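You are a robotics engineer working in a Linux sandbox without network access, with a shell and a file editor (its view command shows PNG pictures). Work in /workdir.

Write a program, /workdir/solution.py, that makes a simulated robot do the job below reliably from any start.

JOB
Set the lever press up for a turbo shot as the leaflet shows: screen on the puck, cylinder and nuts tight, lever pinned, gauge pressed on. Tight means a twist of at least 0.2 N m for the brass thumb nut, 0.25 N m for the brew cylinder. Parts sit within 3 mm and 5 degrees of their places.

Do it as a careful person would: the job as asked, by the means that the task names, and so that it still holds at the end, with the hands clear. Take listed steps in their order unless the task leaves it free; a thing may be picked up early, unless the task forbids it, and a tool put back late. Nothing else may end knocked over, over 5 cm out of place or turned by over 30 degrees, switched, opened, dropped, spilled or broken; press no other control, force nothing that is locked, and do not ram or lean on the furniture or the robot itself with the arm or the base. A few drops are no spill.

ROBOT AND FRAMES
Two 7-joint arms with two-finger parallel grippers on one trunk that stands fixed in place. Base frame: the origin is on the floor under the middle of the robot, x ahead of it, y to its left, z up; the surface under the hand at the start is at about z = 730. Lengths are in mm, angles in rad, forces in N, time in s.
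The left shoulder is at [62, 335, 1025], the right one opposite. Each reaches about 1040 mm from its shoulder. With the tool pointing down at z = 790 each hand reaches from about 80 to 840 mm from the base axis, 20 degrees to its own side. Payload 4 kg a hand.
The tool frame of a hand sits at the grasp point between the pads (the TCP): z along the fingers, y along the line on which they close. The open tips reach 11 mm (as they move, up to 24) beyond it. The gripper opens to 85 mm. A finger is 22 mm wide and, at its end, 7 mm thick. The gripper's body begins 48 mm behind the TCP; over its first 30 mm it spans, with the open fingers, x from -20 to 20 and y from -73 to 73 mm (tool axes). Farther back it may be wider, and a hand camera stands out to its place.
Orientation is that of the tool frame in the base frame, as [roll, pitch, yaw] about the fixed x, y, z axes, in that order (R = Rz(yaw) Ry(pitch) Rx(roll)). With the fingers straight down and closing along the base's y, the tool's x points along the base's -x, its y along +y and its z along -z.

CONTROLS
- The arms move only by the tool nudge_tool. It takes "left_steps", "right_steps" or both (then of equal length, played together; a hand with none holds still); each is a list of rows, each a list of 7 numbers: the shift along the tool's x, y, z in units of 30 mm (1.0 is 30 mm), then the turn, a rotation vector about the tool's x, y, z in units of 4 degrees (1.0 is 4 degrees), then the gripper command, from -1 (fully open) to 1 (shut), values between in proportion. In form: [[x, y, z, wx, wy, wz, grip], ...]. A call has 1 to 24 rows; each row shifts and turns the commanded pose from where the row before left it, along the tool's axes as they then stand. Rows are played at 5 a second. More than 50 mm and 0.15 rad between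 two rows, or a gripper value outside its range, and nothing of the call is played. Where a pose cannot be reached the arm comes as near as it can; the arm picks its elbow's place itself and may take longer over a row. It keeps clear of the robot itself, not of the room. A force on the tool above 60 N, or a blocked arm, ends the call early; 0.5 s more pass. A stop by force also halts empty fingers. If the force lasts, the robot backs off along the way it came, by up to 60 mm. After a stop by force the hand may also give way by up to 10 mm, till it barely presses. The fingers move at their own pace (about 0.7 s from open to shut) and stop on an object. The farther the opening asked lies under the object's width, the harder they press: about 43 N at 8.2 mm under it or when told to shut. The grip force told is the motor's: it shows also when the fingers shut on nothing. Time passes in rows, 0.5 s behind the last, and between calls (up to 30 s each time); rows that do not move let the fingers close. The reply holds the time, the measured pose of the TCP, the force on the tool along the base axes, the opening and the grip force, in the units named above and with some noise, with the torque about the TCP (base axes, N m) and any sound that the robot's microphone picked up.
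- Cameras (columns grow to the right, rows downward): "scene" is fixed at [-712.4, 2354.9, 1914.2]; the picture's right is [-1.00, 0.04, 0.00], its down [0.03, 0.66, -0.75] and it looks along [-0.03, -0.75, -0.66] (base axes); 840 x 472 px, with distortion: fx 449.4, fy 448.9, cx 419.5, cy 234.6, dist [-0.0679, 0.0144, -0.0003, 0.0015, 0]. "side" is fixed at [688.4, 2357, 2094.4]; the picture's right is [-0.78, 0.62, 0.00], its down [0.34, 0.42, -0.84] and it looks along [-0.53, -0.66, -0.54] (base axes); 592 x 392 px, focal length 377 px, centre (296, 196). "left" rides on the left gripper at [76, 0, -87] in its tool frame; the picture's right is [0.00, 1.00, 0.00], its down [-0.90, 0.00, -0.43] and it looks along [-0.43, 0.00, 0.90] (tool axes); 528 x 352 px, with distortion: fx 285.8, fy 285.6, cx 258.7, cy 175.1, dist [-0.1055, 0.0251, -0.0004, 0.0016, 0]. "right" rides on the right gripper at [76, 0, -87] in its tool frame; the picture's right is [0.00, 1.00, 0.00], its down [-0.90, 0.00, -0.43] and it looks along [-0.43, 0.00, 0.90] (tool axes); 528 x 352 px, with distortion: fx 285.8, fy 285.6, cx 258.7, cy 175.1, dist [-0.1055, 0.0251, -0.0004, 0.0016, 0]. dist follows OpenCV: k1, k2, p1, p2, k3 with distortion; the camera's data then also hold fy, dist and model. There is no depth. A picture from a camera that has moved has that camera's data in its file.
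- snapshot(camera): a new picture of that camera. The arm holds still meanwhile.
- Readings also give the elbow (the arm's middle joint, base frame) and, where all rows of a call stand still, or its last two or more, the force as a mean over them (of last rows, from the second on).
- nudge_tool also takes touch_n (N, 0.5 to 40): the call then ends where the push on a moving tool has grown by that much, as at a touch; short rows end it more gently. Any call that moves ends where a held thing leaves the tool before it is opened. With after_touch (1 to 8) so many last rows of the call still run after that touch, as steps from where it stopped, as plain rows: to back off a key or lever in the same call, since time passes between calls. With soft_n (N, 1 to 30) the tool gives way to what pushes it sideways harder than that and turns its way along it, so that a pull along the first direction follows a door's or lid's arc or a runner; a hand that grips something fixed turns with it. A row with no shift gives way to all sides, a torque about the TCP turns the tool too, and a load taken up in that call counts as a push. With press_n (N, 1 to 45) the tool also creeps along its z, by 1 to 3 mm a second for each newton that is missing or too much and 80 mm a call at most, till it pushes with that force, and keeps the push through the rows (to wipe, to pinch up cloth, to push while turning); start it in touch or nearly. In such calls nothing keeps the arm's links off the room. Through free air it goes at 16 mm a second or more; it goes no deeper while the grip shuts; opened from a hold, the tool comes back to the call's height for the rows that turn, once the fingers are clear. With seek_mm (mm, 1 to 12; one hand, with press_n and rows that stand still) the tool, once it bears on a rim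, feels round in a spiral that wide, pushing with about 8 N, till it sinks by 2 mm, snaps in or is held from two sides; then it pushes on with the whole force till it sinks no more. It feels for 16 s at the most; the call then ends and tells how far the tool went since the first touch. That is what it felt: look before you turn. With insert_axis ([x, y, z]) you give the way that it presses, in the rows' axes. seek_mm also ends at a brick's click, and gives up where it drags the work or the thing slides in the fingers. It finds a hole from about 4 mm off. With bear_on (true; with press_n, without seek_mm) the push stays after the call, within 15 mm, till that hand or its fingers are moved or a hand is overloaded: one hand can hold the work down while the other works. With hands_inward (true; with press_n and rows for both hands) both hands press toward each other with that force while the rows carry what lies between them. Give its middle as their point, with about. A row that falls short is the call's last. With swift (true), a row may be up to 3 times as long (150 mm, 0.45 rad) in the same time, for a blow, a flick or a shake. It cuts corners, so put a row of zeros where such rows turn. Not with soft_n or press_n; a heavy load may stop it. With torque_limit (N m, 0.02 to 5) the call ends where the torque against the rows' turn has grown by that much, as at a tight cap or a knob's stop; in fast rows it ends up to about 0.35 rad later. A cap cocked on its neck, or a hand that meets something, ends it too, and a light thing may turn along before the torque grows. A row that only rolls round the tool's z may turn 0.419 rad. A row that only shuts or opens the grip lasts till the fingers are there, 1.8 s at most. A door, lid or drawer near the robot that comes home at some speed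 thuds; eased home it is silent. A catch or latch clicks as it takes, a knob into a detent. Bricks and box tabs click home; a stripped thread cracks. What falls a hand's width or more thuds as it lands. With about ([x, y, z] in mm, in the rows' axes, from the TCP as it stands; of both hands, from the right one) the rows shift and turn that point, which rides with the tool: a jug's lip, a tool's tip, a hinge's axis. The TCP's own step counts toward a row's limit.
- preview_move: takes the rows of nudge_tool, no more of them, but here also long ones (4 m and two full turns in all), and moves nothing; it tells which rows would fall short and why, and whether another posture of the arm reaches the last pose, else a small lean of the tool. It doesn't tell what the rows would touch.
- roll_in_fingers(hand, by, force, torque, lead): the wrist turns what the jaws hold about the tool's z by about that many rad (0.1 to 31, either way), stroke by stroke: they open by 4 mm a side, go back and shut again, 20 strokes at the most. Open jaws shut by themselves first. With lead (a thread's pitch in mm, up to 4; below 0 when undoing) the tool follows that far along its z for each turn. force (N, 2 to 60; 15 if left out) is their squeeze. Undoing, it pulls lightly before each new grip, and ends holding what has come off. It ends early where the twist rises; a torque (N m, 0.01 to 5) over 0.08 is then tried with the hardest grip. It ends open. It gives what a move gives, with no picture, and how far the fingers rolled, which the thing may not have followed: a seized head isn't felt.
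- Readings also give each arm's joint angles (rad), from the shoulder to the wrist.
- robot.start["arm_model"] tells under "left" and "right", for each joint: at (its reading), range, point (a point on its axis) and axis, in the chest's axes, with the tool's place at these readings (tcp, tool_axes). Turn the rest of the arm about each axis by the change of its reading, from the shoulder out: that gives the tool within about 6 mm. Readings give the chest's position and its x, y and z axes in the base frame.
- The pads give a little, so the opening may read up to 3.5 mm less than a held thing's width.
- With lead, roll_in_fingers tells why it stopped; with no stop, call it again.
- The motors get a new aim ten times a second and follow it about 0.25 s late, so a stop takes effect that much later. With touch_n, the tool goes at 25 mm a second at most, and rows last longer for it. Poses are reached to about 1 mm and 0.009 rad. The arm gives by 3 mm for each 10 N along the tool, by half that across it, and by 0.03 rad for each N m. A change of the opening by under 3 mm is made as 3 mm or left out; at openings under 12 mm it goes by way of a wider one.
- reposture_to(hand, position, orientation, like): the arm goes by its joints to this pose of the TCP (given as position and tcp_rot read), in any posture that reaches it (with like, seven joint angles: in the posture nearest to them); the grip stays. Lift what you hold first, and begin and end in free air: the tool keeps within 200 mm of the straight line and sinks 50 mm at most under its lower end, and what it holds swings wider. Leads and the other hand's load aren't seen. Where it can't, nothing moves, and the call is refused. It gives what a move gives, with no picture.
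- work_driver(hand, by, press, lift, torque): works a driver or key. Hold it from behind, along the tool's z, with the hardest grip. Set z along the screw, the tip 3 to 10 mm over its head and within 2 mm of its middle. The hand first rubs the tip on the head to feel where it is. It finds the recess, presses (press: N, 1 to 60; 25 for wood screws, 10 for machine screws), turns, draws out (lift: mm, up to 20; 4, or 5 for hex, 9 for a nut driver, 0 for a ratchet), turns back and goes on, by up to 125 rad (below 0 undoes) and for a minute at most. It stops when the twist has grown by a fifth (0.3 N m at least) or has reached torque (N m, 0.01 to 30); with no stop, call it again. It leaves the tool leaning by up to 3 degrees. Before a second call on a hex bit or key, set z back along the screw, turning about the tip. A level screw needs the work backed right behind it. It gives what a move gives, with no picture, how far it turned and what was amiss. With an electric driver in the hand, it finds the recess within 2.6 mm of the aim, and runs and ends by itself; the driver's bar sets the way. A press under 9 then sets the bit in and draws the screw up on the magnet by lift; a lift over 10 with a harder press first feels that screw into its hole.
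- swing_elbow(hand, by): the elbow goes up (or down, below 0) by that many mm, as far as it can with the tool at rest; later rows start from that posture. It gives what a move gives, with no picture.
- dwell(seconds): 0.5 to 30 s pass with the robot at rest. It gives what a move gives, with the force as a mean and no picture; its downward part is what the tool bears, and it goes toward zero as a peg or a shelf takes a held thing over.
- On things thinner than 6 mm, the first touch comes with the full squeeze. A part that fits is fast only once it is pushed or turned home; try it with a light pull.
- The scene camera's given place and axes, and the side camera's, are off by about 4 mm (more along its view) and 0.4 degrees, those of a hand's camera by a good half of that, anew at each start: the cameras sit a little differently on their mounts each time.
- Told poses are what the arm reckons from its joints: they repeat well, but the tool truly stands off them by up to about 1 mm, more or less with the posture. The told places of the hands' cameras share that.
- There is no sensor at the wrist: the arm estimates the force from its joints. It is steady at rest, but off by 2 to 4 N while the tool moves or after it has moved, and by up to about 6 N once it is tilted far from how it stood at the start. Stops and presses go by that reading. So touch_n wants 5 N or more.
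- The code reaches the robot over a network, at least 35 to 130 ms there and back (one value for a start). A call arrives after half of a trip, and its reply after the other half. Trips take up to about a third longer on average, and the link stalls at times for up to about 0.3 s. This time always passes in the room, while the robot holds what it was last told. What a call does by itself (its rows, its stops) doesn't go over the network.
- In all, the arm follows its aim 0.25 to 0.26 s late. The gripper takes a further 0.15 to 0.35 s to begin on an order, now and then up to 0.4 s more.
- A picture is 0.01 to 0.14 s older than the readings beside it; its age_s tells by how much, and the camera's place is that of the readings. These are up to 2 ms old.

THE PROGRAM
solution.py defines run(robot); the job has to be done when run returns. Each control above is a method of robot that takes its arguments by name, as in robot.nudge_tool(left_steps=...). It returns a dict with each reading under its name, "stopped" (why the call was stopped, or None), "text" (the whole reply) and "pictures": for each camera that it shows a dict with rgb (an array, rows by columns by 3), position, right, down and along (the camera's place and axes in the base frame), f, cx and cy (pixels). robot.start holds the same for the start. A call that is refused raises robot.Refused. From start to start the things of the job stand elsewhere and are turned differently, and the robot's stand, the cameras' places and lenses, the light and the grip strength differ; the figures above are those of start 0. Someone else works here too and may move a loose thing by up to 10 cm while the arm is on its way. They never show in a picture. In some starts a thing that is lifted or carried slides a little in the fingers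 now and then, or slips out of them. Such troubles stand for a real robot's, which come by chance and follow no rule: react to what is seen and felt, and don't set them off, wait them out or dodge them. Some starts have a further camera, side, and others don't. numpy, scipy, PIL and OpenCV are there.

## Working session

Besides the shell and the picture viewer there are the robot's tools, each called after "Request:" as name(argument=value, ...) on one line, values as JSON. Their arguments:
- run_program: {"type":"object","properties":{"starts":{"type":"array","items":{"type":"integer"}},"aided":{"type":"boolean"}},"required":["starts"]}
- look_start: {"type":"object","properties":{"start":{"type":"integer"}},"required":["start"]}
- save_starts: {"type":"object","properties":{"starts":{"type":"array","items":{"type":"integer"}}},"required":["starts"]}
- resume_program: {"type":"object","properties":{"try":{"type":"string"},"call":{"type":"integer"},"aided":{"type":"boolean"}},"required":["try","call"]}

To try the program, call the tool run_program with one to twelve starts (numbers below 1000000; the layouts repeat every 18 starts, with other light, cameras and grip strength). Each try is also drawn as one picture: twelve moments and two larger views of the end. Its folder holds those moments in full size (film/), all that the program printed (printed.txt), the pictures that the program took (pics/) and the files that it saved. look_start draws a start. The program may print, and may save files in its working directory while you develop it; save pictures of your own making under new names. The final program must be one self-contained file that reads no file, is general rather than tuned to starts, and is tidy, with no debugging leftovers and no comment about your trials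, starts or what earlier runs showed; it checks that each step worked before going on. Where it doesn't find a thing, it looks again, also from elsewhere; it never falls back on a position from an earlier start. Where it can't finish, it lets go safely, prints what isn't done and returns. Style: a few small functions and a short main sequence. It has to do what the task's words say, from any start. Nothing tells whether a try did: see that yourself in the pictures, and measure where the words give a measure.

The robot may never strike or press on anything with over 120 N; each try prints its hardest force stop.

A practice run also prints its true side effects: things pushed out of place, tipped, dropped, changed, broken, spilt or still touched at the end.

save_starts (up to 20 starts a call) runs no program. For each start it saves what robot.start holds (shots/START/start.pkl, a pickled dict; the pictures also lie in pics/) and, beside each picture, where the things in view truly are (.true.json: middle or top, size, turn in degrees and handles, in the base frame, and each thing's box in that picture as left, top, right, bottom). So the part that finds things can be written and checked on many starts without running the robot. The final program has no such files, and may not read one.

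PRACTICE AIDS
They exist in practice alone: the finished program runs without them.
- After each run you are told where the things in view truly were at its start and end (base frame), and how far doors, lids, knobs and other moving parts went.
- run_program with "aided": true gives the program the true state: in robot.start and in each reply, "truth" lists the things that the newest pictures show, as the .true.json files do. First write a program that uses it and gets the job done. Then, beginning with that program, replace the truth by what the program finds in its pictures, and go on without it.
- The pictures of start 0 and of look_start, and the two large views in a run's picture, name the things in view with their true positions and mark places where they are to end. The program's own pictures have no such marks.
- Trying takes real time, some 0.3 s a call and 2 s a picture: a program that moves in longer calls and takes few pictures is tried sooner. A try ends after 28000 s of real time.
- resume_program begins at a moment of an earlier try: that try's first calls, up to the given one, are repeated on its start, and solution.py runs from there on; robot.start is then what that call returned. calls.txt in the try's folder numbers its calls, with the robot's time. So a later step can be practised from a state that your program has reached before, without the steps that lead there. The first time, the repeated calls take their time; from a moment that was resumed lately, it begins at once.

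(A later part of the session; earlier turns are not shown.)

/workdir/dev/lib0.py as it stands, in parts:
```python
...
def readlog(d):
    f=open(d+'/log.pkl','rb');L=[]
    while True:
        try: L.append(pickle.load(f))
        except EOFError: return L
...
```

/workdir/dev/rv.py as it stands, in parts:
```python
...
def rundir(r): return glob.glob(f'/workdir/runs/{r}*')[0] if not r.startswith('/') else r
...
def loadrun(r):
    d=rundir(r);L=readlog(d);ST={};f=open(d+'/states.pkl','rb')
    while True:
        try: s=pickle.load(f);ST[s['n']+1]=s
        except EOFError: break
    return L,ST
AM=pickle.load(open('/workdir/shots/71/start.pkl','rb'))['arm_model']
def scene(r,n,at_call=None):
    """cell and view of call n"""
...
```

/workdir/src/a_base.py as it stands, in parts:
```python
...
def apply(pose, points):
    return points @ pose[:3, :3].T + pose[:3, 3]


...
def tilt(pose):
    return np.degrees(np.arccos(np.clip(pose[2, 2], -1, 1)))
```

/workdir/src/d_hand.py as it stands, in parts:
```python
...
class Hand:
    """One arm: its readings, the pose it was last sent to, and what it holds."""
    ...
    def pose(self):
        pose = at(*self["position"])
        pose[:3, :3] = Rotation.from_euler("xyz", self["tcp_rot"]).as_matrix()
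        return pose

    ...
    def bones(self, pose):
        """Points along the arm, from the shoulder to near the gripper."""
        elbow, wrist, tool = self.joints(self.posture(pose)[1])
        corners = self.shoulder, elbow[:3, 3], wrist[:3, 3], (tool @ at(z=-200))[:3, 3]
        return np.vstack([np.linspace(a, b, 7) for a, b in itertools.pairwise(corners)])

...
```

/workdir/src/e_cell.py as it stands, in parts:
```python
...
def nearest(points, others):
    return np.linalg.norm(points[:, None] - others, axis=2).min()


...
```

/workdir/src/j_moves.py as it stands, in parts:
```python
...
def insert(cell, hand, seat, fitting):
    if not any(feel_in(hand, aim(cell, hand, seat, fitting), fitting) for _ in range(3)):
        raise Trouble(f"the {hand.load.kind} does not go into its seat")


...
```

Request:
run_program(starts=[18,19,20,21,22], aided=true)

```text
start 18: the program ran to its end; ended at 1396 s after 474 calls; force stops 0; side effects: lp pin is still touched; picture: runs/034_start18/film.png
truly, at the start (base frame, mm): press base middle [319.0, 152.0, 822.0], turned 176.0 degrees; slim scale middle [290.0, 287.0, 747.0], turned -90.0 degrees; shot glass middle [235.0, 443.0, 771.0], turned 159.0 degrees; walnut pillar middle [491.0, 476.0, 795.0], turned -90.0 degrees; walnut pillar middle [491.0, 414.0, 795.0], turned -90.0 degrees; red press bridge middle [401.0, 381.0, 805.0], turned -90.0 degrees; press portafilter middle [358.0, -57.0, 762.0], turned 70.0 degrees; tamped basket middle [266.0, -167.0, 752.0], turned -90.0 degrees; small puck screen middle [265.0, -259.0, 753.0], turned -90.0 degrees; press piston middle [502.0, -292.0, 783.0], turned 133.0 degrees; press lever middle [548.0, -64.0, 748.0], turned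 119.0 degrees; brass thumb nut middle [518.0, 367.0, 747.0], turned 72.0 degrees; brass thumb nut middle [525.0, 158.0, 747.0], turned -66.0 degrees; brew cylinder middle [366.0, -170.0, 768.0], turned -90.0 degrees; pressure gauge middle [505.0, -211.0, 751.0], turned -115.0 degrees; press leaflet middle [709.0, 332.0, 863.0], turned -84.0 degrees
truly, at the end (base frame, mm): press base middle [319.0, 152.0, 822.0], turned 175.0 degrees; slim scale middle [319.0, 155.0, 771.0], turned 175.0 degrees; shot glass middle [319.0, 143.0, 810.0], turned 94.0 degrees; walnut pillar middle [220.0, 152.0, 819.0], turned -155.0 degrees; walnut pillar middle [418.0, 137.0, 819.0], turned -171.0 degrees; red press bridge middle [319.0, 144.0, 931.0], turned 175.0 degrees; press portafilter middle [324.0, 198.0, 886.0], turned 174.0 degrees; press piston middle [318.0, 145.0, 956.0], turned -171.0 degrees; press lever middle [548.0, -64.0, 748.0], turned 119.0 degrees; hinge pin middle [404.0, 25.0, 816.0], turned -84.0 degrees; brass thumb nut middle [219.0, 152.0, 893.0], turned 6.0 degrees; brass thumb nut middle [418.0, 136.0, 893.0], turned -103.0 degrees; brew cylinder middle [318.0, 145.0, 929.0], turned -75.0 degrees; pressure gauge middle [505.0, -211.0, 751.0], turned -115.0 degrees; press parts board middle [373.0, 102.0, 746.0], turned -90.0 degrees; press leaflet middle [709.0, 332.0, 863.0], turned -84.0 degrees
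and out of reach, approached as far as the arm can: row 10 (row 10: the arm would meet the other arm; short by 9.0 mm and 0.052 rad)']
Trouble: the left hand did not arrive (None).
Not done: lever and pin, gauge
437 1187 ===== 17 recover pics 70 cpu 161
438 1189    SHORT ['left hand out of reach, approached as far as the arm can: row 2 (row 2: the arm would meet the other arm; short by 17.0 mm and 0.087 rad)']
444 1228    SHORT ['left hand out of reach, approached as far as the arm can: row 10 (row 10: the arm would meet the other arm; short by 9.0 mm and 0.052 rad)']
Trouble: the left hand did not arrive (None).
445 1230    SHORT ['left hand out of reach, approached as far as the arm can: row 2 (row 2: the arm would meet the other arm; short by 18.0 mm and 0.087 rad)']
451 1269    SHORT ['left hand out of reach, approached as far as the arm can: row 11 (row 11: the arm would meet the other arm; short by 9.0 mm and 0.052 rad)']
Trouble: the left hand did not arrive (None).
452 1270    SHORT ['left hand out of reach, approached as far as the arm can: row 2 (row 2: the arm would meet the other arm; short by 18.0 mm and 0.087 rad)']
458 1309    SHORT ['left hand out of reach, approached as far as the arm can: row 12 (row 12: the arm would meet the other arm; short by 9.0 mm and 0.052 rad)']
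Trouble: the left hand did not arrive (None).
459 1310    SHORT ['left hand out of reach, approached as far as the arm can: row 2 (row 2: the arm would meet the other arm; short by 17.0 mm and 0.087 rad)']
465 1349    SHORT ['left hand out of reach, approached as far as the arm can: row 10 (row 10: the arm would meet the other arm; short by 9.0 mm and 0.052 rad)']
Trouble: the left hand did not arrive (None).
466 1351    SHORT ['left hand out of reach, approached as far as the arm can: row 2 (row 2: the arm would meet the other arm; short by 9.0 mm and 0.052 rad)']
467 1358    SHORT ["left hand out of reach, approached as far as the arm can: row 7 (row 7: the arm would meet the robot's body; short by 9.0 mm and 0.035 rad)"]
Trouble: the left arm refused a move (row 1 steps farther than a row can; nothing moved).
469 1360    SHORT ['left hand out of reach, approached as far as the arm can: row 7 (row 7: the arm would meet the other arm; short by 14.0 mm and 0.035 rad)']
474 1396    SHORT ['left hand out of reach, approached as far as the arm can: row 11 (row 11: the arm would meet the other arm; short by 9.0 mm and 0.052 rad)']
Trouble: the left hand did not arrive (None).

start 19: the program ran to its end; ended at 1028 s after 440 calls; force stops 0; side effects: none; picture: runs/034_start19/film.png
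truly, at the start (base frame, mm): press base middle [462.0, 5.0, 822.0], turned -90.0 degrees; slim scale middle [365.0, 190.0, 747.0], turned -90.0 degrees; shot glass middle [314.0, 276.0, 771.0], turned 57.0 degrees; walnut pillar middle [565.0, 380.0, 795.0], turned -90.0 degrees; walnut pillar middle [565.0, 318.0, 795.0], turned -90.0 degrees; red press bridge middle [475.0, 285.0, 805.0], turned -90.0 degrees; press portafilter middle [388.0, -170.0, 762.0], turned -90.0 degrees; tamped basket middle [345.0, -265.0, 752.0], turned -90.0 degrees; small puck screen middle [345.0, -357.0, 753.0], turned -90.0 degrees; press piston middle [352.0, -439.0, 777.0], turned 70.0 degrees; press lever middle [572.0, -209.0, 759.0], turned -90.0 degrees; hinge pin middle [295.0, 43.0, 748.0], turned -21.0 degrees; brass thumb nut middle [491.0, 432.0, 744.0], turned -145.0 degrees; brass thumb nut middle [585.0, 9.0, 747.0], turned -103.0 degrees; brew cylinder middle [503.0, -289.0, 768.0], turned -176.0 degrees; pressure gauge middle [548.0, -425.0, 746.0], turned -170.0 degrees
truly, at the end (base frame, mm): press base middle [462.0, 6.0, 822.0], turned -90.0 degrees; slim scale middle [458.0, 6.0, 771.0], turned -90.0 degrees; shot glass middle [470.0, 6.0, 810.0], turned 43.0 degrees; walnut pillar middle [470.0, -95.0, 819.0], turned -135.0 degrees; walnut pillar middle [469.0, 106.0, 819.0], turned -75.0 degrees; red press bridge middle [470.0, 7.0, 931.0], turned -90.0 degrees; press portafilter middle [417.0, 7.0, 886.0], turned -91.0 degrees; press piston middle [471.0, 7.0, 956.0], turned 170.0 degrees; press lever middle [470.0, -39.0, 979.0], turned -90.0 degrees; hinge pin middle [463.0, 60.0, 981.0], turned -90.0 degrees; brass thumb nut middle [470.0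, -94.0, 893.0], turned 71.0 degrees; brass thumb nut middle [470.0, 106.0, 893.0], turned -86.0 degrees; brew cylinder middle [471.0, 6.0, 929.0], turned -140.0 degrees; pressure gauge middle [471.0, 7.0, 1002.0], turned -89.0 degrees; red towel middle [395.0, 600.0, 749.0], its own corners [[416.0, 623.0, 731.0], [459.0, 500.0, 732.0], [418.0, 493.0, 731.0], [295.0, 660.0, 731.0]], 32% lying open; cream tray middle [660.0, 620.0, 745.0], turned 0.0 degrees
ss True m=0.56 d= [-1.  -0.3  0. ] -0.4 bridge e=(0.4 0.1 -0.4) y-0.5 t0/0 cpu 0.5
390  918 advance left=-4.6 xyz [ 1.   0.7 -4.6] F [-0.  1.  0.]
393  920 load m=0.55 d= [ 4.1 -0.  -0.6] [-0.3 -6.9 -0.3] e=(0.4 -2.5 -0.5) y-0.3 t7/7
393  920 press True m=0.56 d= [ 0.  -0.8  0. ] -0.2 bridge e=(0.4 -0.8 -0.4) y-0.7 t0/0 cpu 0.5
395  927 advance left=-2.2 xyz [ 0.4  0.1 -2.2] F [-1. -0.  5.]
396  935 view True el 40
397  935 press True m=0.38 d= [-0.3  1.5  0. ] 0.4 bridge e=(0.1 0.7 -0.4) y-0.2 t0/0 cpu 0.6
397  935 hinge off [-2.   1.2  5.3] [ 0.1  4.5 -0.6] m=0.44 e=(1.2 1.0 0.8) y+0.2 t5/5
399  938 press True m=0.38 d= [-0.3 -0.4  0. ] 0.1 bridge e=(-0.2 0.3 -0.4) y-0.2 t0/0 cpu 0.5
399  938 hinge off [ 3.3  1.8 -0.6] [ 0.1  0.2 -0.6] m=0.39 e=(1.6 -1.9 0.7) y+0.3 t0/1
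401  939 press True m=0.37 d= [0.2 0.1 0. ] -0.1 bridge e=(0.0 0.4 -0.4) y-0.2 t0/0 cpu 0.5
401  939 hinge off [-0.9  0.7 -0.8] [-0.  -0.3 -0.5] m=0.41 e=(0.7 -1.7 0.4) y+0.2 t0/0
403  941 press True m=0.38 d= [-0.1 -0.   0. ] 0.0 bridge e=(-0.1 0.4 -0.4) y-0.2 t0/0 cpu 0.6
403  941 hinge off [-1.5  1.4 -0.1] [ 0.   0.3 -0.6] m=0.42 e=(1.2 0.9 1.0) y+0.2 t0/1
407  956 load m=0.40 d= [-0.3  0.  -0. ] [ 0.  -0.1 -0. ] e=(1.1 -2.9 -2.2) t60/40
409  960 advance left=26.9 xyz [-26.9  -0.2  -0.4] F [-0.  0. -1.]
410  966    STOP in row 3 (left hand): it sank and bears again, or is held from two sides; the commanded pose is now th
410  966 push 8 {'seek_mm': 4} moved [28.5 -1.5 -2.3]
417  978 press True m=0.51 d= [ 0.7 -1.1  0. ] -0.4 base e=(0.1 -0.6 -0.5) y-0.6 t0/0 cpu 0.7
417  978 misfit lever 0.9mm 3.3deg m=0.64 [ 0.2 -0.4  0.8] seat e=(1.2 0.3 -1.6) y+0.4 t2/2
417  978 ===== 17 install gauge pics 77 cpu 121
419  986 plan gauge right cost 1.33 lean 0 cpu 0.1
423  994 examine gauge m=0.69 d=1.5/4.0 e=(-0.1 -1.1 -0.7) y-0.7 t47/47
427 1002 took w=39.5
429 1008 load m=0.59 d= [-0.1  0.1 -0.1] [-0.   0.1  0. ] e=(1.9 -0.2 -0.1) y-0.4 t0/0
429 1008 press True m=0.54 d= [0.9 1.2 0. ] 0.3 piston e=(0.5 0.5 0.0) t0/0 cpu 0.8
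431 1013 advance left=-0.9 xyz [ 0.6 -0.4 -0.9] F [0. 0. 5.]
432 1014 push 12 {} moved [ 0.2  0.3 -0.2]
433 1016 push 17 {} moved [ 0.   0.1 -0.4]
434 1017 push 22 {} moved [ 0.1  0.  -0.3]
435 1018    HEARD snap
435 1018 push 28 {} moved [ 0.1 -0.3 -1.6]
439 1022 press True m=0.55 d= [-0.  -0.2  0. ] 0.2 base e=(0.9 0.3 -0.5) y-0.1 t0/0 cpu 0.7
439 1022 misfit gauge 1.7mm 1.6deg m=0.63 [ 1.7  0.2 -0.2] seat e=(0.4 -0.7 1.5) y-1.1 t0/0
439 1022 ===== 18 recover pics 81 cpu 124

start 20: the program ran to its end; ended at 1215 s after 522 calls; force stops 0; side effects: none; picture: runs/034_start20/film.png
truly, at the start (base frame, mm): press base middle [450.0, -52.0, 822.0], turned -88.0 degrees; slim scale middle [347.0, 130.0, 747.0], turned -88.0 degrees; shot glass middle [341.0, 320.0, 771.0], turned -178.0 degrees; walnut pillar middle [541.0, 326.0, 795.0], turned -88.0 degrees; walnut pillar middle [543.0, 264.0, 795.0], turned -88.0 degrees; red press bridge middle [454.0, 228.0, 805.0], turned -88.0 degrees; press portafilter middle [381.0, -230.0, 762.0], turned -88.0 degrees; tamped basket middle [302.0, -344.0, 752.0], turned -172.0 degrees; small puck screen middle [344.0, -418.0, 753.0], turned -88.0 degrees; press piston middle [480.0, -552.0, 748.0], turned -93.0 degrees; press lever middle [566.0, -263.0, 759.0], turned -88.0 degrees; hinge pin middle [336.0, 40.0, 748.0], turned 109.0 degrees; brass thumb nut middle [583.0, 214.0, 747.0], turned -148.0 degrees; brass thumb nut middle [335.0, -139.0, 747.0], turned 36.0 degrees; brew cylinder middle [441.0, -325.0, 768.0], turned -88.0 degrees; pressure gauge middle [498.0, -399.0, 751.0], turned 156.0 degrees
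truly, at the end (base frame, mm): press base middle [450.0, -52.0, 822.0], turned -88.0 degrees; slim scale middle [446.0, -53.0, 771.0], turned -90.0 degrees; shot glass middle [459.0, -52.0, 810.0], turned 138.0 degrees; walnut pillar middle [461.0, -152.0, 819.0], turned -133.0 degrees; walnut pillar middle [455.0, 47.0, 819.0], turned -71.0 degrees; red press bridge middle [459.0, -52.0, 931.0], turned -88.0 degrees; press portafilter middle [405.0, -53.0, 886.0], turned -89.0 degrees; tamped basket middle [458.0, -53.0, 898.0], turned -106.0 degrees; press piston middle [459.0, -52.0, 956.0], turned -60.0 degrees; press lever middle [460.0, -97.0, 979.0], turned -88.0 degrees; hinge pin middle [452.0, 2.0, 981.0], turned -88.0 degrees; brass thumb nut middle [455.0, 48.0, 893.0], turned 155.0 degrees; brass thumb nut middle [461.0, -152.0, 893.0], turned 41.0 degrees; brew cylinder middle [459.0, -52.0, 929.0], turned -49.0 degrees; pressure gauge middle [459.0, -52.0, 1002.0], turned -90.0 degrees; red towel middle [395.0, 550.0, 749.0], its own corners [[416.0, 573.0, 731.0], [459.0, 450.0, 732.0], [418.0, 443.0, 731.0], [295.0, 610.0, 731.0]], 32% lying open
 0.9 -0.5) y-1.0 t0/0 cpu 0.5
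459 1082 misfit piston 0.1mm 0.3deg m=0.46 [-0.1  0.   0. ] seat e=(-0.3 1.1 0.0) t0/0
459 1082 ===== 16 hinge_lever pics 75 cpu 98
460 1087 hinge lever right [100.  -0.  17.] 0.9 pin cost 0.7 lean 30 room 56 cpu 2.0
460 1087 plan lever right cost 1.56 lean 30 cpu 0.0
460 1087 plan pin left cost 3.20 lean 30 cpu 0.0
464 1096 examine pin m=0.40 d=1.8/1.4 e=(-0.9 -0.6 -0.2) t0/0
468 1103 took w=15.7
474 1115 examine lever m=0.64 d=1.3/8.7 e=(1.2 1.8 -1.1) y-0.1 t1/0
478 1122 took w=22.4
480 1127 load m=0.45 d= [-0.3  0.1 -0.3] [0.1 0.3 0.3] e=(0.4 1.9 -0.9) y-0.4 t0/1
480 1127 press True m=0.61 d= [ 0.7 -0.8  0. ] -0.0 bridge e=(-0.6 0.3 -0.4) y-1.0 t0/0 cpu 0.5
482 1133 advance left=-0.6 xyz [ 0.2 -0.3 -0.6] F [ 1. -4.  3.]
484 1141 view True el 40
485 1141 press True m=0.44 d= [ 0.3 -0.2  0. ] 0.6 bridge e=(-0.3 0.1 -0.4) y-0.3 t0/0 cpu 0.5
485 1141 hinge off [0.9 0.4 0.8] [-0.1  0.8 -0.6] m=0.41 e=(0.7 1.2 1.2) y+0.1 t1/1
487 1143 press True m=0.46 d= [-0.2 -0.2  0. ] -0.1 bridge e=(-0.5 -0.1 -0.4) y-0.4 t0/0 cpu 0.5
487 1143 hinge off [ 0.3  0.4 -0.2] [-0.  -0.1 -0.5] m=0.40 e=(0.4 1.6 0.6) y+0.1 t0/0
490 1152 load m=0.44 d= [-0.4  0.4  3.8] [-0.  -2.5  0.6] e=(-0.8 -2.3 -3.3) t30/30
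492 1156 advance left=28.2 xyz [-28.2  -0.5  -0.6] F [-4.  2.  2.]
493 1163    STOP in row 3 (left hand): it sank and bears again, or is held from two sides; the commanded pose is now th
493 1163 push 8 {'seek_mm': 4} moved [28.3 -1.3 -2.7]
500 1174 press True m=0.53 d= [0.3 0.4 0. ] -0.4 base e=(0.4 0.1 -0.5) y-0.8 t0/0 cpu 0.7
500 1174 misfit lever 2.7mm 2.8deg m=0.57 [-0.1 -2.5  1.1] seat e=(-0.2 2.3 -1.6) y+0.2 t2/2
500 1174 ===== 17 install gauge pics 84 cpu 107
501 1178 plan gauge right cost 0.18 lean 0 cpu 0.1
505 1183 examine gauge m=0.61 d=0.9/0.0 e=(0.9 0.4 0.0) y+2.0 t0/0
509 1191 took w=39.5
511 1197 load m=0.54 d= [ 0.3  0.  -0.2] [ 0.  -0.1  0. ] e=(0.2 2.1 0.3) y+2.1 t0/0
511 1197 press True m=0.52 d= [-0.3  1.5  0. ] 0.3 piston e=(0.5 1.7 0.0) t0/0 cpu 0.7
513 1202 advance left=-0.7 xyz [ 0.5  0.4 -0.7] F [ 0. -1.  1.]
514 1204 push 12 {} moved [ 0.   0.2 -0.2]
515 1205 push 17 {} moved [ 0.   0.  -0.1]
516 1206 push 22 {} moved [ 0.1  0.1 -0.1]
517 1207    HEARD snap
517 1207 push 28 {} moved [ 0.  -0.4 -0.9]
521 1211 press True m=0.55 d= [0.4 0.4 0. ] 0.3 base e=(0.4 1.9 -0.5) y-0.1 t0/0 cpu 0.7
521 1211 misfit gauge 1.0mm 1.2deg m=0.64 [ 0.3  0.2 -0.9] seat e=(-0.1 2.2 1.5) y+1.9 t0/0
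521 1211 ===== 18 recover pics 88 cpu 109

start 21: the program ran to its end; ended at 1127 s after 502 calls; force stops 0; side effects: none; picture: runs/034_start21/film.png
truly, at the start (base frame, mm): press base middle [462.0, -79.0, 822.0], turned -91.0 degrees; slim scale middle [303.0, 53.0, 747.0], turned -15.0 degrees; shot glass middle [328.0, 241.0, 771.0], turned 13.0 degrees; walnut pillar middle [569.0, 295.0, 795.0], turned -91.0 degrees; walnut pillar middle [569.0, 233.0, 795.0], turned -91.0 degrees; red press bridge middle [440.0, 212.0, 801.0], turned 83.0 degrees; press portafilter middle [386.0, -253.0, 762.0], turned -91.0 degrees; tamped basket middle [342.0, -348.0, 752.0], turned -91.0 degrees; small puck screen middle [341.0, -440.0, 753.0], turned -91.0 degrees; press piston middle [467.0, -451.0, 783.0], turned 105.0 degrees; press lever middle [641.0, -312.0, 742.0], turned -76.0 degrees; hinge pin middle [336.0, -74.0, 748.0], turned -52.0 degrees; brass thumb nut middle [541.0, 145.0, 747.0], turned 44.0 degrees; brass thumb nut middle [572.0, 67.0, 747.0], turned 118.0 degrees; brew cylinder middle [464.0, -353.0, 768.0], turned -99.0 degrees; pressure gauge middle [528.0, -490.0, 751.0], turned -4.0 degrees
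truly, at the end (base frame, mm): press base middle [462.0, -79.0, 822.0], turned -91.0 degrees; slim scale middle [458.0, -78.0, 771.0], turned -91.0 degrees; shot glass middle [471.0, -78.0, 810.0], turned -17.0 degrees; walnut pillar middle [470.0, -179.0, 819.0], turned -136.0 degrees; walnut pillar middle [472.0, 21.0, 819.0], turned -76.0 degrees; red press bridge middle [471.0, -79.0, 931.0], turned -91.0 degrees; press portafilter middle [418.0, -78.0, 886.0], turned -92.0 degrees; tamped basket middle [472.0, -80.0, 898.0], turned -48.0 degrees; press piston middle [471.0, -80.0, 956.0], turned 145.0 degrees; press lever middle [641.0, -312.0, 742.0], turned -76.0 degrees; hinge pin middle [336.0, -74.0, 748.0], turned -52.0 degrees; brass thumb nut middle [472.0, 21.0, 893.0], turned 117.0 degrees; brew cylinder middle [472.0, -80.0, 929.0], turned -65.0 degrees; pressure gauge middle [528.0, -490.0, 751.0], turned -4.0 degrees; red towel middle [395.0, 500.0, 749.0], its own corners [[416.0, 523.0, 731.0], [459.0, 400.0, 732.0], [418.0, 393.0, 731.0], [295.0, 560.0, 731.0]], 32% lying open; cream tray middle [660.0, 520.0, 745.0], turned 0.0 degrees
0. ] -0.0 portafilter e=(0.8 -0.0 -0.5) y+0.1 t0/0 cpu 0.4
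343  785 advance left=-0.7 xyz [ 0.9  0.5 -0.7] F [ 1. -0. -1.]
346  787 press True m=0.58 d= [-0.2 -0.2  0. ] -0.0 base e=(1.0 1.1 -0.5) y+0.1 t0/0 cpu 0.5
346  787 misfit cylinder 1.6mm 0.6deg m=0.66 [ 0.7  0.9 -1.1] seat e=(0.5 -0.0 -0.5) t0/0
346  787 ===== 14 screw_down cylinder pics 65 cpu 105
349  796 press True m=0.62 d= [ 0.5 -1.1  0. ] 0.3 base e=(1.5 0.0 -0.5) y+0.4 t0/0 cpu 0.5
359  824 roll stop after 66 of 104 total 378 [ 2. -0.  0.]
366  833 twist (18, np.True_) T 1.06 need 0.49
370  836 press True m=0.56 d= [ 0.1 -0.7  0. ] -0.1 base e=(1.6 -0.7 -0.5) y+0.2 t0/0 cpu 0.5
370  836 misfit cylinder 1.6mm 1.2deg m=0.61 [ 0.9 -0.9 -0.9] seat e=(0.1 0.2 -0.5) t0/0
370  836 ===== 15 install piston pics 67 cpu 108
372  844 plan piston right cost 0.01 lean 0 cpu 0.0
376  849 examine piston m=0.63 d=0.7/0.0 e=(0.5 0.4 0.0) t0/0
380  857 took w=10.7
382  861 load m=0.58 d= [0.6 0.  0.2] [ 0.1 -0.1 -0. ] e=(1.1 0.2 -0.1) t0/0
382  861 press True m=0.58 d= [0.3 0.8 0. ] -0.1 cylinder e=(0.3 1.0 -0.5) t0/0 cpu 0.5
384  869 advance left=-0.6 xyz [-0.3 -0.3 -0.6] F [ 3. -0.  1.]
387  871 press True m=0.61 d= [-0.3  0.7  0. ] -0.0 base e=(1.6 0.9 -0.5) y+0.1 t0/0 cpu 0.6
387  871 misfit piston 0.6mm 0.9deg m=0.49 [-0.2 -0.6  0.1] seat e=(1.1 1.7 0.0) t0/0
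387  871 ===== 16 hinge_lever pics 71 cpu 110
389  878 hinge lever right [100.  -0.  17.] 0.9 pin cost 0.7 lean 30 room 56 cpu 1.8
Trouble: no hand can take the lever as it lies.
396  890 find 2s missing [] [('lever', 643, -309, 744, 10)]
396  890 hinge lever right [95. -0. 17.] 1.0 pin cost 0.7 lean 45 room 57 cpu 1.9
396  890 plan lever right cost 3.05 lean 15 cpu 0.0
Trouble: the pin is not where it was.
410  924 find 6s missing [] [('pin', 326, -83, 761, 90)]
410  924 hinge lever right [95. -0. 17.] 1.0 pin cost 0.7 lean 45 room 57 cpu 2.2
410  924 plan lever right cost 3.05 lean 15 cpu 0.0
Trouble: no hand can take the pin as it lies.
438  991 find 15s missing ['pin'] [('lever', 642, -309, 741, 32), ('gauge', 530, -490, 750, 0)]
Trouble: the pin is nowhere to be seen.
446 1018 find 6s missing ['pin'] []
474 1060 find 35s missing ['pin'] [('lever', 641, -309, 741, 30), ('gauge', 530, -489, 751, 0)]
Trouble: the pin is nowhere to be seen.
502 1126 find 15s missing ['pin'] [('lever', 641, -310, 744, 32), ('gauge', 530, -490, 750, 0)]
Trouble: the pin is nowhere to be seen.
Not done: lever and pin, gauge
502 1126 ===== 17 recover pics 118 cpu 1081

start 22: the program ran to its end; ended at 185 s after 67 calls; force stops 0; side effects: none; picture: runs/034_start22/film.png
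truly, at the start (base frame, mm): press base middle [409.0, 3.0, 822.0], turned -90.0 degrees; slim scale middle [267.0, 175.0, 747.0], turned -64.0 degrees; shot glass middle [263.0, 377.0, 771.0], turned 82.0 degrees; walnut pillar middle [512.0, 378.0, 795.0], turned -90.0 degrees; walnut pillar middle [512.0, 316.0, 795.0], turned -90.0 degrees; red press bridge middle [393.0, 320.0, 803.0], turned 97.0 degrees; press portafilter middle [335.0, -172.0, 762.0], turned -90.0 degrees; press piston middle [456.0, -440.0, 777.0], turned 179.0 degrees; press lever middle [551.0, -212.0, 753.0], turned -68.0 degrees; hinge pin middle [550.0, -84.0, 748.0], turned -88.0 degrees; brass thumb nut middle [527.0, 433.0, 743.0], turned 85.0 degrees; brass thumb nut middle [555.0, -30.0, 747.0], turned 79.0 degrees; brew cylinder middle [391.0, -269.0, 768.0], turned -90.0 degrees; pressure gauge middle [506.0, -369.0, 751.0], turned -90.0 degrees; press parts board middle [397.0, 3.0, 746.0], turned -90.0 degrees; press leaflet middle [740.0, 211.0, 863.0], turned -82.0 degrees
truly, at the end (base frame, mm): press base middle [409.0, 3.0, 822.0], turned -90.0 degrees; slim scale middle [405.0, 4.0, 771.0], turned -90.0 degrees; shot glass middle [263.0, 377.0, 771.0], turned 82.0 degrees; walnut pillar middle [512.0, 378.0, 795.0], turned -90.0 degrees; walnut pillar middle [512.0, 316.0, 795.0], turned -90.0 degrees; red press bridge middle [393.0, 320.0, 803.0], turned 97.0 degrees; press portafilter middle [335.0, -172.0, 762.0], turned -90.0 degrees; tamped basket middle [291.0, -267.0, 752.0], turned -90.0 degrees; small puck screen middle [291.0, -359.0, 753.0], turned -90.0 degrees; press piston middle [456.0, -440.0, 777.0], turned 179.0 degrees; press lever middle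 [551.0, -212.0, 753.0], turned -68.0 degrees; hinge pin middle [550.0, -84.0, 748.0], turned -88.0 degrees; brass thumb nut middle [527.0, 433.0, 743.0], turned 85.0 degrees; brass thumb nut middle [555.0, -30.0, 747.0], turned 79.0 degrees; brew cylinder middle [391.0, -269.0, 768.0], turned -90.0 degrees; pressure gauge middle [506.0, -369.0, 751.0], turned -90.0 degrees
5.1] [ 0.1 -1.7 -0. ] e=(0.5 -0.3 0.0) y+0.0 t1/1
 43  108 press True m=0.68 d= [-0.   0.7  0. ] 0.0 base e=(0.4 0.1 -0.5) y-0.0 t0/0 cpu 0.1
 45  112 advance left=-0.2 xyz [ 0.   0.4 -0.2] F [-0. -0. -0.]
 48  115 press True m=0.72 d= [-0.1  0.2  0. ] -0.0 base e=(0.3 0.3 -0.5) y-0.0 t0/0 cpu 0.2
 48  115 misfit scale 0.3mm 0.2deg m=0.71 [0.3 0.1 0.1] seat e=(0.8 -0.7 0.5) y-0.0 t0/0
 48  115 ===== 2 install glass pics 16 cpu 94
 49  119 plan glass right cost 0.62 lean 15 cpu 0.1
 50  125    SHORT ['right hand out of reach, approached as far as the arm can: row 22 (row 22: the arm would meet the other arm; short by 44.0 mm and 0.017 rad)']
Trouble: the right arm refused a move (row 1 steps farther than a row can; nothing moved).
 52  130 plan glass right cost 0.62 lean 15 cpu 0.1
 53  135    SHORT ['right hand out of reach, approached as far as the arm can: row 22 (row 22: the arm would meet the other arm; short by 44.0 mm and 0.017 rad)']
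Trouble: the right arm refused a move (row 1 steps farther than a row can; nothing moved).
 55  140 plan glass right cost 0.62 lean 15 cpu 0.1
 56  146    SHORT ['right hand out of reach, approached as far as the arm can: row 22 (row 22: the arm would meet the other arm; short by 44.0 mm and 0.017 rad)']
Trouble: the right arm refused a move (row 1 steps farther than a row can; nothing moved).
 58  151 plan glass right cost 0.62 lean 15 cpu 0.1
 59  157    SHORT ['right hand out of reach, approached as far as the arm can: row 22 (row 22: the arm would meet the other arm; short by 44.0 mm and 0.017 rad)']
Trouble: the right arm refused a move (row 1 steps farther than a row can; nothing moved).
 61  163 plan glass right cost 0.62 lean 15 cpu 0.2
 62  169    SHORT ['right hand out of reach, approached as far as the arm can: row 22 (row 22: the arm would meet the other arm; short by 44.0 mm and 0.017 rad)']
Trouble: the right arm refused a move (row 1 steps farther than a row can; nothing moved).
 64  175 plan glass right cost 0.62 lean 15 cpu 0.2
 65  180    SHORT ['right hand out of reach, approached as far as the arm can: row 22 (row 22: the arm would meet the other arm; short by 44.0 mm and 0.017 rad)']
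Trouble: the right arm refused a move (row 1 steps farther than a row can; nothing moved).
Not done: glass, left pillar, right pillar, bridge, left nut, left nut tight, right nut, right nut tight, portafilter, basket, screen, cylinder, cylinder tight, piston, lever and pin, gauge
 66  180 ===== 3 recover pics 16 cpu 97
```

```bash
cd /workdir; grep Mem /tmp/mem.log | awk '{print $3}' | sort -n | tail -1; grep -v Mem /tmp/mem.log | sort -n | tail -2; cat > dev/sum.sh <<'E'
#!/bin/bash
# sum.sh RUN : the unusual lines of a run's prints
for d in /workdir/runs/$1*; do echo "## $(basename $d) $(grep -c . $d/calls.txt) calls"; grep -E "Trouble|Not done|SHORT|HEARD|Error|find |set down|push 8|view |hinge lever|Off " $d/printed.txt | grep -v "HEARD snap" | cut -c1-${W:-170} | awk '{k=$0; sub(/^ *[0-9]+ +[0-9]+ /,"",k); if(c[k]++<2) print}' | head -${N:-25}; done
E
chmod +x dev/sum.sh; dev/sum.sh 034
```

```text
1735
## 034_start18 473 calls
 30   52 find 61s missing [] 
 46  137 push 8 {'seek_mm': 4} moved [-1.  -0.5 -0.1]
 80  223 push 8 {'seek_mm': 4} moved [-0.6  1.2 -9.7]
130  325 push 8 {'seek_mm': 4} moved [-2.1  2.  -9.5]
220  537 push 8 {'seek_mm': 4} moved [-2.8  1.2 -9.9]
387  932 hinge lever right [100.  -0.  17.] 0.9 pin cost 0.0 lean 0 room 16 cpu 1.4
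Trouble: the lever is not where it was.
404  986    SHORT ['left hand out of reach, approached as far as the arm can: row 11 (row 11: the arm would meet the other arm; short by 9.0 mm and 0.052 rad)']
409 1020    SHORT ['left hand out of reach, approached as far as the arm can: row 10 (row 10: the arm would meet the other arm; short by 9.0 mm and 0.052 rad)']
Trouble: the left hand did not arrive (None).
410 1022    SHORT ['left hand out of reach, approached as far as the arm can: row 2 (row 2: the arm would meet the other arm; short by 18.0 mm and 0.087 rad)']
416 1063    SHORT ['left hand out of reach, approached as far as the arm can: row 10 (row 10: the arm would meet the other arm; short by 9.0 mm and 0.052 rad)']
Trouble: the left hand did not arrive (None).
417 1065    SHORT ['left hand out of reach, approached as far as the arm can: row 2 (row 2: the arm would meet the other arm; short by 17.0 mm and 0.087 rad)']
423 1105    SHORT ['left hand out of reach, approached as far as the arm can: row 12 (row 12: the arm would meet the other arm; short by 18.0 mm and 0.087 rad)']
424 1107    SHORT ['left hand out of reach, approached as far as the arm can: row 2 (row 2: the arm would meet the other arm; short by 23.0 mm and 0.122 rad)']
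431 1148    SHORT ['left hand out of reach, approached as far as the arm can: row 2 (row 2: the arm would meet the other arm; short by 18.0 mm and 0.087 rad)']
Not done: lever and pin, gauge
438 1189    SHORT ['left hand out of reach, approached as far as the arm can: row 2 (row 2: the arm would meet the other arm; short by 17.0 mm and 0.087 rad)']
451 1269    SHORT ['left hand out of reach, approached as far as the arm can: row 11 (row 11: the arm would meet the other arm; short by 9.0 mm and 0.052 rad)']
458 1309    SHORT ['left hand out of reach, approached as far as the arm can: row 12 (row 12: the arm would meet the other arm; short by 9.0 mm and 0.052 rad)']
466 1351    SHORT ['left hand out of reach, approached as far as the arm can: row 2 (row 2: the arm would meet the other arm; short by 9.0 mm and 0.052 rad)']
467 1358    SHORT ["left hand out of reach, approached as far as the arm can: row 7 (row 7: the arm would meet the robot's body; short by 9.0 mm and 0.035 rad)"]
Trouble: the left arm refused a move (row 1 steps farther than a row can; nothing moved).
469 1360    SHORT ['left hand out of reach, approached as far as the arm can: row 7 (row 7: the arm would meet the other arm; short by 14.0 mm and 0.035 rad)']
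## 034_start19 440 calls
 30   52 find 74s missing [] 
 43  122 push 8 {'seek_mm': 4} moved [-1.4  1.7 -4.1]
370  870 hinge lever right [95. -0. 17.] 1.0 pin cost 0.0 lean 60 room 66 cpu 2.0
396  935 view True el 40
410  966 push 8 {'seek_mm': 4} moved [28.5 -1.5 -2.3]
## 034_start20 522 calls
 30   48 find 62s missing [] 
 43  118 push 8 {'seek_mm': 4} moved [-0.6  0.4 -2.9]
 44  134 push 8 {'seek_mm': 4} moved [-1.1 -0.2  0.2]
 95  247 push 8 {'seek_mm': 4} moved [ 1.8 -0.3 -3.6]
 96  266 push 8 {'seek_mm': 4} moved [ -6.2  -0.8 -86.4]
 97  287 push 8 {'seek_mm': 4} moved [  1.2   2.  -55.8]
106  327 push 8 {'seek_mm': 4} moved [ 1.  -0.5 -2.5]
107  336 push 8 {'seek_mm': 4} moved [ -3.4   0.2 -87.1]
108  357 push 8 {'seek_mm': 4} moved [  0.9   1.2 -53. ]
142  424 push 8 {'seek_mm': 4} moved [ -2.1   2.2 -10. ]
246  640 push 8 {'seek_mm': 4} moved [-0.9  0.5 -8.8]
Trouble: the portafilter is not where it was.
335  823 find 2s missing [] [('portafilter', 442, -266, 762, 0)]
352  864 set down portafilter [393. 126. 762.]
460 1087 hinge lever right [100.  -0.  17.] 0.9 pin cost 0.7 lean 30 room 56 cpu 2.0
484 1141 view True el 40
493 1163 push 8 {'seek_mm': 4} moved [28.3 -1.3 -2.7]
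## 034_start21 502 calls
 30   48 find 74s missing [] 
 43  120 push 8 {'seek_mm': 4} moved [-1.2  0.6 -0.1]
110  251    HEARD thud
Trouble: the bridge slipped out of the fingers.
118  266 find 4s missing [] [('bridge', 444, 214, 797, 0)]
389  878 hinge lever right [100.  -0.  17.] 0.9 pin cost 0.7 lean 30 room 56 cpu 1.8
Trouble: no hand can take the lever as it lies.
396  890 find 2s missing [] [('lever', 643, -309, 744, 10)]
396  890 hinge lever right [95. -0. 17.] 1.0 pin cost 0.7 lean 45 room 57 cpu 1.9
Trouble: the pin is not where it was.
410  924 find 6s missing [] [('pin', 326, -83, 761, 90)]
410  924 hinge lever right [95. -0. 17.] 1.0 pin cost 0.7 lean 45 room 57 cpu 2.2
Trouble: no hand can take the pin as it lies.
438  991 find 15s missing ['pin'] [('lever', 642, -309, 741, 32), ('gauge', 530, -490, 750, 0)]
Trouble: the pin is nowhere to be seen.
446 1018 find 6s missing ['pin'] []
474 1060 find 35s missing ['pin'] [('lever', 641, -309, 741, 30), ('gauge', 530, -489, 751, 0)]
Trouble: the pin is nowhere to be seen.
502 1126 find 15s missing ['pin'] [('lever', 641, -310, 744, 32), ('gauge', 530, -490, 750, 0)]
Not done: lever and pin, gauge
## 034_start22 61 calls
 30   48 find 92s missing [] 
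 50  125    SHORT ['right hand out of reach, approached as far as the arm can: row 22 (row 22: the arm would meet the other arm; short by 44.0 mm and 0.017 rad)']
Trouble: the right arm refused a move (row 1 steps farther than a row can; nothing moved).
 53  135    SHORT ['right hand out of reach, approached as far as the arm can: row 22 (row 22: the arm would meet the other arm; short by 44.0 mm and 0.017 rad)']
Trouble: the right arm refused a move (row 1 steps farther than a row can; nothing moved).
Not done: glass, left pillar, right pillar, bridge, left nut, left nut tight, right nut, right nut tight, portafilter, basket, screen, cylinder, cylinder tight, piston, l
```

```bash
cd /workdir; cat > dev/an6.py <<'E'
import sys; sys.path.insert(0,'/workdir/dev')
from rv import *
def real(h):
    T=h.pose;c=[h.shoulder,h['elbow'],T[:3,3]-h.links[2]*T[:3,2],T[:3,3]-100*T[:3,2]]
    return np.vstack([np.linspace(a,b,15) for a,b in itertools.pairwise(c)])
for r in sys.argv[1:]:
    L=readlog(rundir(r));lo=[]
    for i,(n,k,x) in enumerate(L):
        if 'left_position' not in x: continue
        class R: start=dict(x,arm_model=AM)
        a,b=Hand(R,'left'),Hand(R,'right');D=np.linalg.norm(real(a)[:,None]-real(b),axis=2);ij=np.unravel_index(D.argmin(),D.shape)
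        m=nearest(a.bones(a.pose),b.bones(b.pose))
        if 'would meet' in x.get('text',''): print(r,i,'real %.0f'%D.min(),np.array(ij)/15,'model %.0f'%m,a.pose[:3,3].round(),b.pose[:3,3].round(),a['joint angles'].round(1),b['joint angles'].round(1))
        else: lo.append((round(D.min()),round(m),i,(np.array(ij)/15).round(1).tolist()))
    print(r,'free:',sorted(lo)[:3])
E
ulimit -v 3000000; timeout 300 python3 dev/an6.py 034_start18 034_start22 034_start19 034_start20 2>&1 | cut -c1-220 | awk 'NR<6 || /free/ || /start22/' | head -14; sed -n '/===== 16/,/SHORT/p' runs/034_start18/printed.txt | cut -c1-150; sed -n '/===== 4 /,/===== 5/p' runs/034_start20/printed.txt | cut -c1-150
```

```text
034_start18 404 real 98 [1.93 1.4 ] model 79 [385.  20. 830.] [548. -42. 810.] [ 1.1  0.6  0.3  1.8 -0.   0.7  2.2] [ 0.6  1.  -0.3  1.1  0.7  1.4  1.1]
034_start18 409 real 98 [1.93 1.47] model 78 [386.  21. 829.] [548. -42. 811.] [ 1.1  0.6  0.3  1.8 -0.1  0.7  2.3] [ 0.6  1.  -0.3  1.1  0.7  1.4  1.1]
034_start18 410 real 87 [1.93 1.47] model 70 [390.  16. 813.] [548. -42. 811.] [ 1.1  0.7  0.5  1.8 -0.3  0.7  2.6] [ 0.6  1.  -0.3  1.1  0.7  1.4  1.1]
034_start18 416 real 98 [1.93 1.4 ] model 79 [384.  21. 829.] [548. -42. 811.] [ 1.1  0.6  0.3  1.8 -0.   0.7  2.2] [ 0.6  1.  -0.3  1.1  0.7  1.4  1.1]
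034_start18 417 real 88 [1.93 1.53] model 71 [390.  16. 812.] [548. -42. 811.] [ 1.1  0.7  0.4  1.8 -0.3  0.7  2.6] [ 0.6  1.  -0.3  1.1  0.7  1.4  1.1]
034_start18 free: [(135, 84, 436, [1.9, 0.8]), (136, 84, 408, [1.9, 0.8]), (136, 85, 443, [1.9, 0.8])]
034_start22 50 real 93 [0.4  1.93] model 92 [ 420.  560. 1080.] [255. 327. 902.] [-0.6  0.3  0.   1.4 -0.   1.4  0.6] [ 1.3  1.  -0.3  0.9  0.5  1.3 -1.5]
034_start22 52 real 94 [0.4  1.93] model 93 [ 420.  560. 1080.] [258. 329. 903.] [-0.6  0.3  0.   1.4 -0.   1.4  0.6] [ 1.3  1.  -0.4  0.9  0.6  1.3 -1.5]
034_start22 54 real 94 [0.4  1.93] model 92 [ 420.  560. 1080.] [257. 329. 906.] [-0.6  0.3  0.   1.4 -0.   1.4  0.6] [ 1.3  1.  -0.4  0.9  0.6  1.3 -1.5]
034_start22 56 real 94 [0.4  1.93] model 92 [ 420.  560. 1080.] [255. 328. 906.] [-0.6  0.3  0.   1.4 -0.   1.4  0.6] [ 1.2  1.  -0.4  0.9  0.6  1.3 -1.5]
034_start22 58 real 94 [0.4  1.93] model 93 [ 420.  560. 1080.] [256. 326. 903.] [-0.6  0.3  0.   1.4 -0.   1.4  0.6] [ 1.2  1.  -0.4  0.9  0.6  1.3 -1.5]
034_start22 60 real 93 [0.4  1.93] model 92 [ 420.  560. 1080.] [256. 328. 905.] [-0.6  0.3  0.   1.4 -0.   1.4  0.6] [ 1.2  1.  -0.4  0.9  0.6  1.3 -1.5]
034_start22 free: [(249, 248, 31, [0.3, 1.9]), (250, 249, 34, [0.3, 1.9]), (250, 250, 38, [0.3, 1.9])]
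034_start19 free: [(184, 273, 400, [2.9, 2.9]), (185, 274, 398, [2.9, 2.9]), (185, 274, 402, [2.9, 2.9])]
385  924 ===== 16 hinge_lever pics 66 cpu 92
387  932 hinge lever right [100.  -0.  17.] 0.9 pin cost 0.0 lean 0 room 16 cpu 1.4
387  932 plan lever right cost 2.80 lean 30 cpu 0.0
387  932 plan pin left cost 1.52 lean 0 cpu 0.0
391  941 examine pin m=0.56 d=5.2/1.1 e=(-0.8 -1.4 -3.5) t2/0
395  949 took w=15.6
Trouble: the lever is not where it was.
404  986    SHORT ['left hand out of reach, approached as far as the arm can: row 11 (row 11: the arm would meet the other arm; short by 9.0 mm and 0.
 82  206 ===== 4 install pillar 100 pics 24 cpu 68
 83  211 plan pillar left cost 0.61 lean 15 cpu 0.2
 87  216 examine pillar m=0.58 d=1.3/0.0 e=(-0.0 0.2 0.0) t0/0
 91  223 took w=21.3
 93  228 load m=0.30 d= [-2.3 -0.7  9.5] [ 0.6 -6.7  0.4] e=(1.7 -2.4 19.2) t7/3
 93  228 press True m=0.59 d= [ 0.1 -0.4  0. ] -0.0 base e=(0.5 -1.4 -0.5) y-0.5 t0/0 cpu 0.2
 94  230 advance left=158.2 xyz [  3.3   0.5 158.2] F [-2.  2.  4.]
 95  247 push 8 {'seek_mm': 4} moved [ 1.8 -0.3 -3.6]
 96  266 push 8 {'seek_mm': 4} moved [ -6.2  -0.8 -86.4]
 97  287 push 8 {'seek_mm': 4} moved [  1.2   2.  -55.8]
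103  306 load m=0.45 d= [-6.5  1.3  6.8] [-1.1 -1.  -0.7] e=(0.7 1.1 3.6) t1/3
103  306 press True m=0.58 d= [ 0.1 -0.4  0. ] 0.4 base e=(0.5 -1.8 -0.5) y-0.1 t0/0 cpu 0.2
105  310 advance left=143.2 xyz [  0.3  -0.3 143.2] F [-2.  2.  1.]
106  327 push 8 {'seek_mm': 4} moved [ 1.  -0.5 -2.5]
107  336 push 8 {'seek_mm': 4} moved [ -3.4   0.2 -87.1]
108  357 push 8 {'seek_mm': 4} moved [  0.9   1.2 -53. ]
111  360 press True m=0.68 d= [0.  1.2 0. ] -0.0 base e=(0.5 -0.6 -0.5) y-0.1 t0/0 cpu 0.2
111  360 misfit pillar 0.6mm 1.1deg m=0.17 [ 0.3 -0.2  0.5] seat e=(1.4 -1.3 0.0) t0/0
111  360 ===== 5 install bridge pics 29 cpu 70
```

```bash
cd /workdir; ulimit -v 3000000; timeout 200 python3 dev/rv.py 034_start20 93:pillar 103:pillar 111:pillar && timeout 200 python3 dev/rv.py 034_start20 93:pillar 103:pillar 111:pillar 87:pillar; cat > dev/an7.py <<'E'
"""true slides of held parts: python3 dev/an7.py RUN..."""
import sys; sys.path.insert(0,'/workdir/dev')
from rv import *
for r in sys.argv[1:]:
    L,ST=loadrun(r)
    for n,st in ST.items():
        c,v=scene(r,n)
        for h in c.hands:
            if h.load and v.truth:
                p=h.load;e=apply(h.pose@h.hold,np.array(CENTRE[p.kind],float));T=[x for x in v.truth if NAMES.get(x['name'])==p.kind]
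                if T:
                    x=min(T,key=lambda x:np.linalg.norm(x['centre']-e));d=h.pose[:3,:3].T@(x['centre']-e)
                    if np.linalg.norm(d)>3.5 or abs(x['tilt']-tilt(h.pose@h.hold))>4 and p.kind!='pin': print(r,n,p.kind,'off in tool',d.round(1),'tilt %.0f/%.0f'%(tilt(h.pose@h.hold),x['tilt']))
E
timeout 300 python3 dev/an7.py 032 033 034_start18 034_start19 034_start20 034_start21 034_start22
```

```text
033 454 gauge off in tool [-1.3  0.3 -2. ] tilt 0/5
034_start18 400 pin off in tool [-0.9  0.9 -4.3] tilt 0/2
034_start18 402 pin off in tool [-0.9  0.9 -4.3] tilt 0/2
034_start19 393 lever off in tool [ 1.6  0.4 -0.3] tilt 0/7
034_start19 397 lever off in tool [-2.2  1.2  1.1] tilt 0/5
034_start19 401 lever off in tool [-2.4  0.7  0.7] tilt 5/0
034_start19 407 pin off in tool [ 0.8 -0.4 -3.7] tilt 60/40
034_start19 407 lever off in tool [-1.8  0.8  0.7] tilt 5/0
034_start20 93 pillar off in tool [-10.   -1.4  27.3] tilt 0/3
034_start20 103 pillar off in tool [-7.6  2.6 10.2] tilt 1/3
034_start22 43 scale off in tool [ 0.8 -0.3  5.1] tilt 0/1
```

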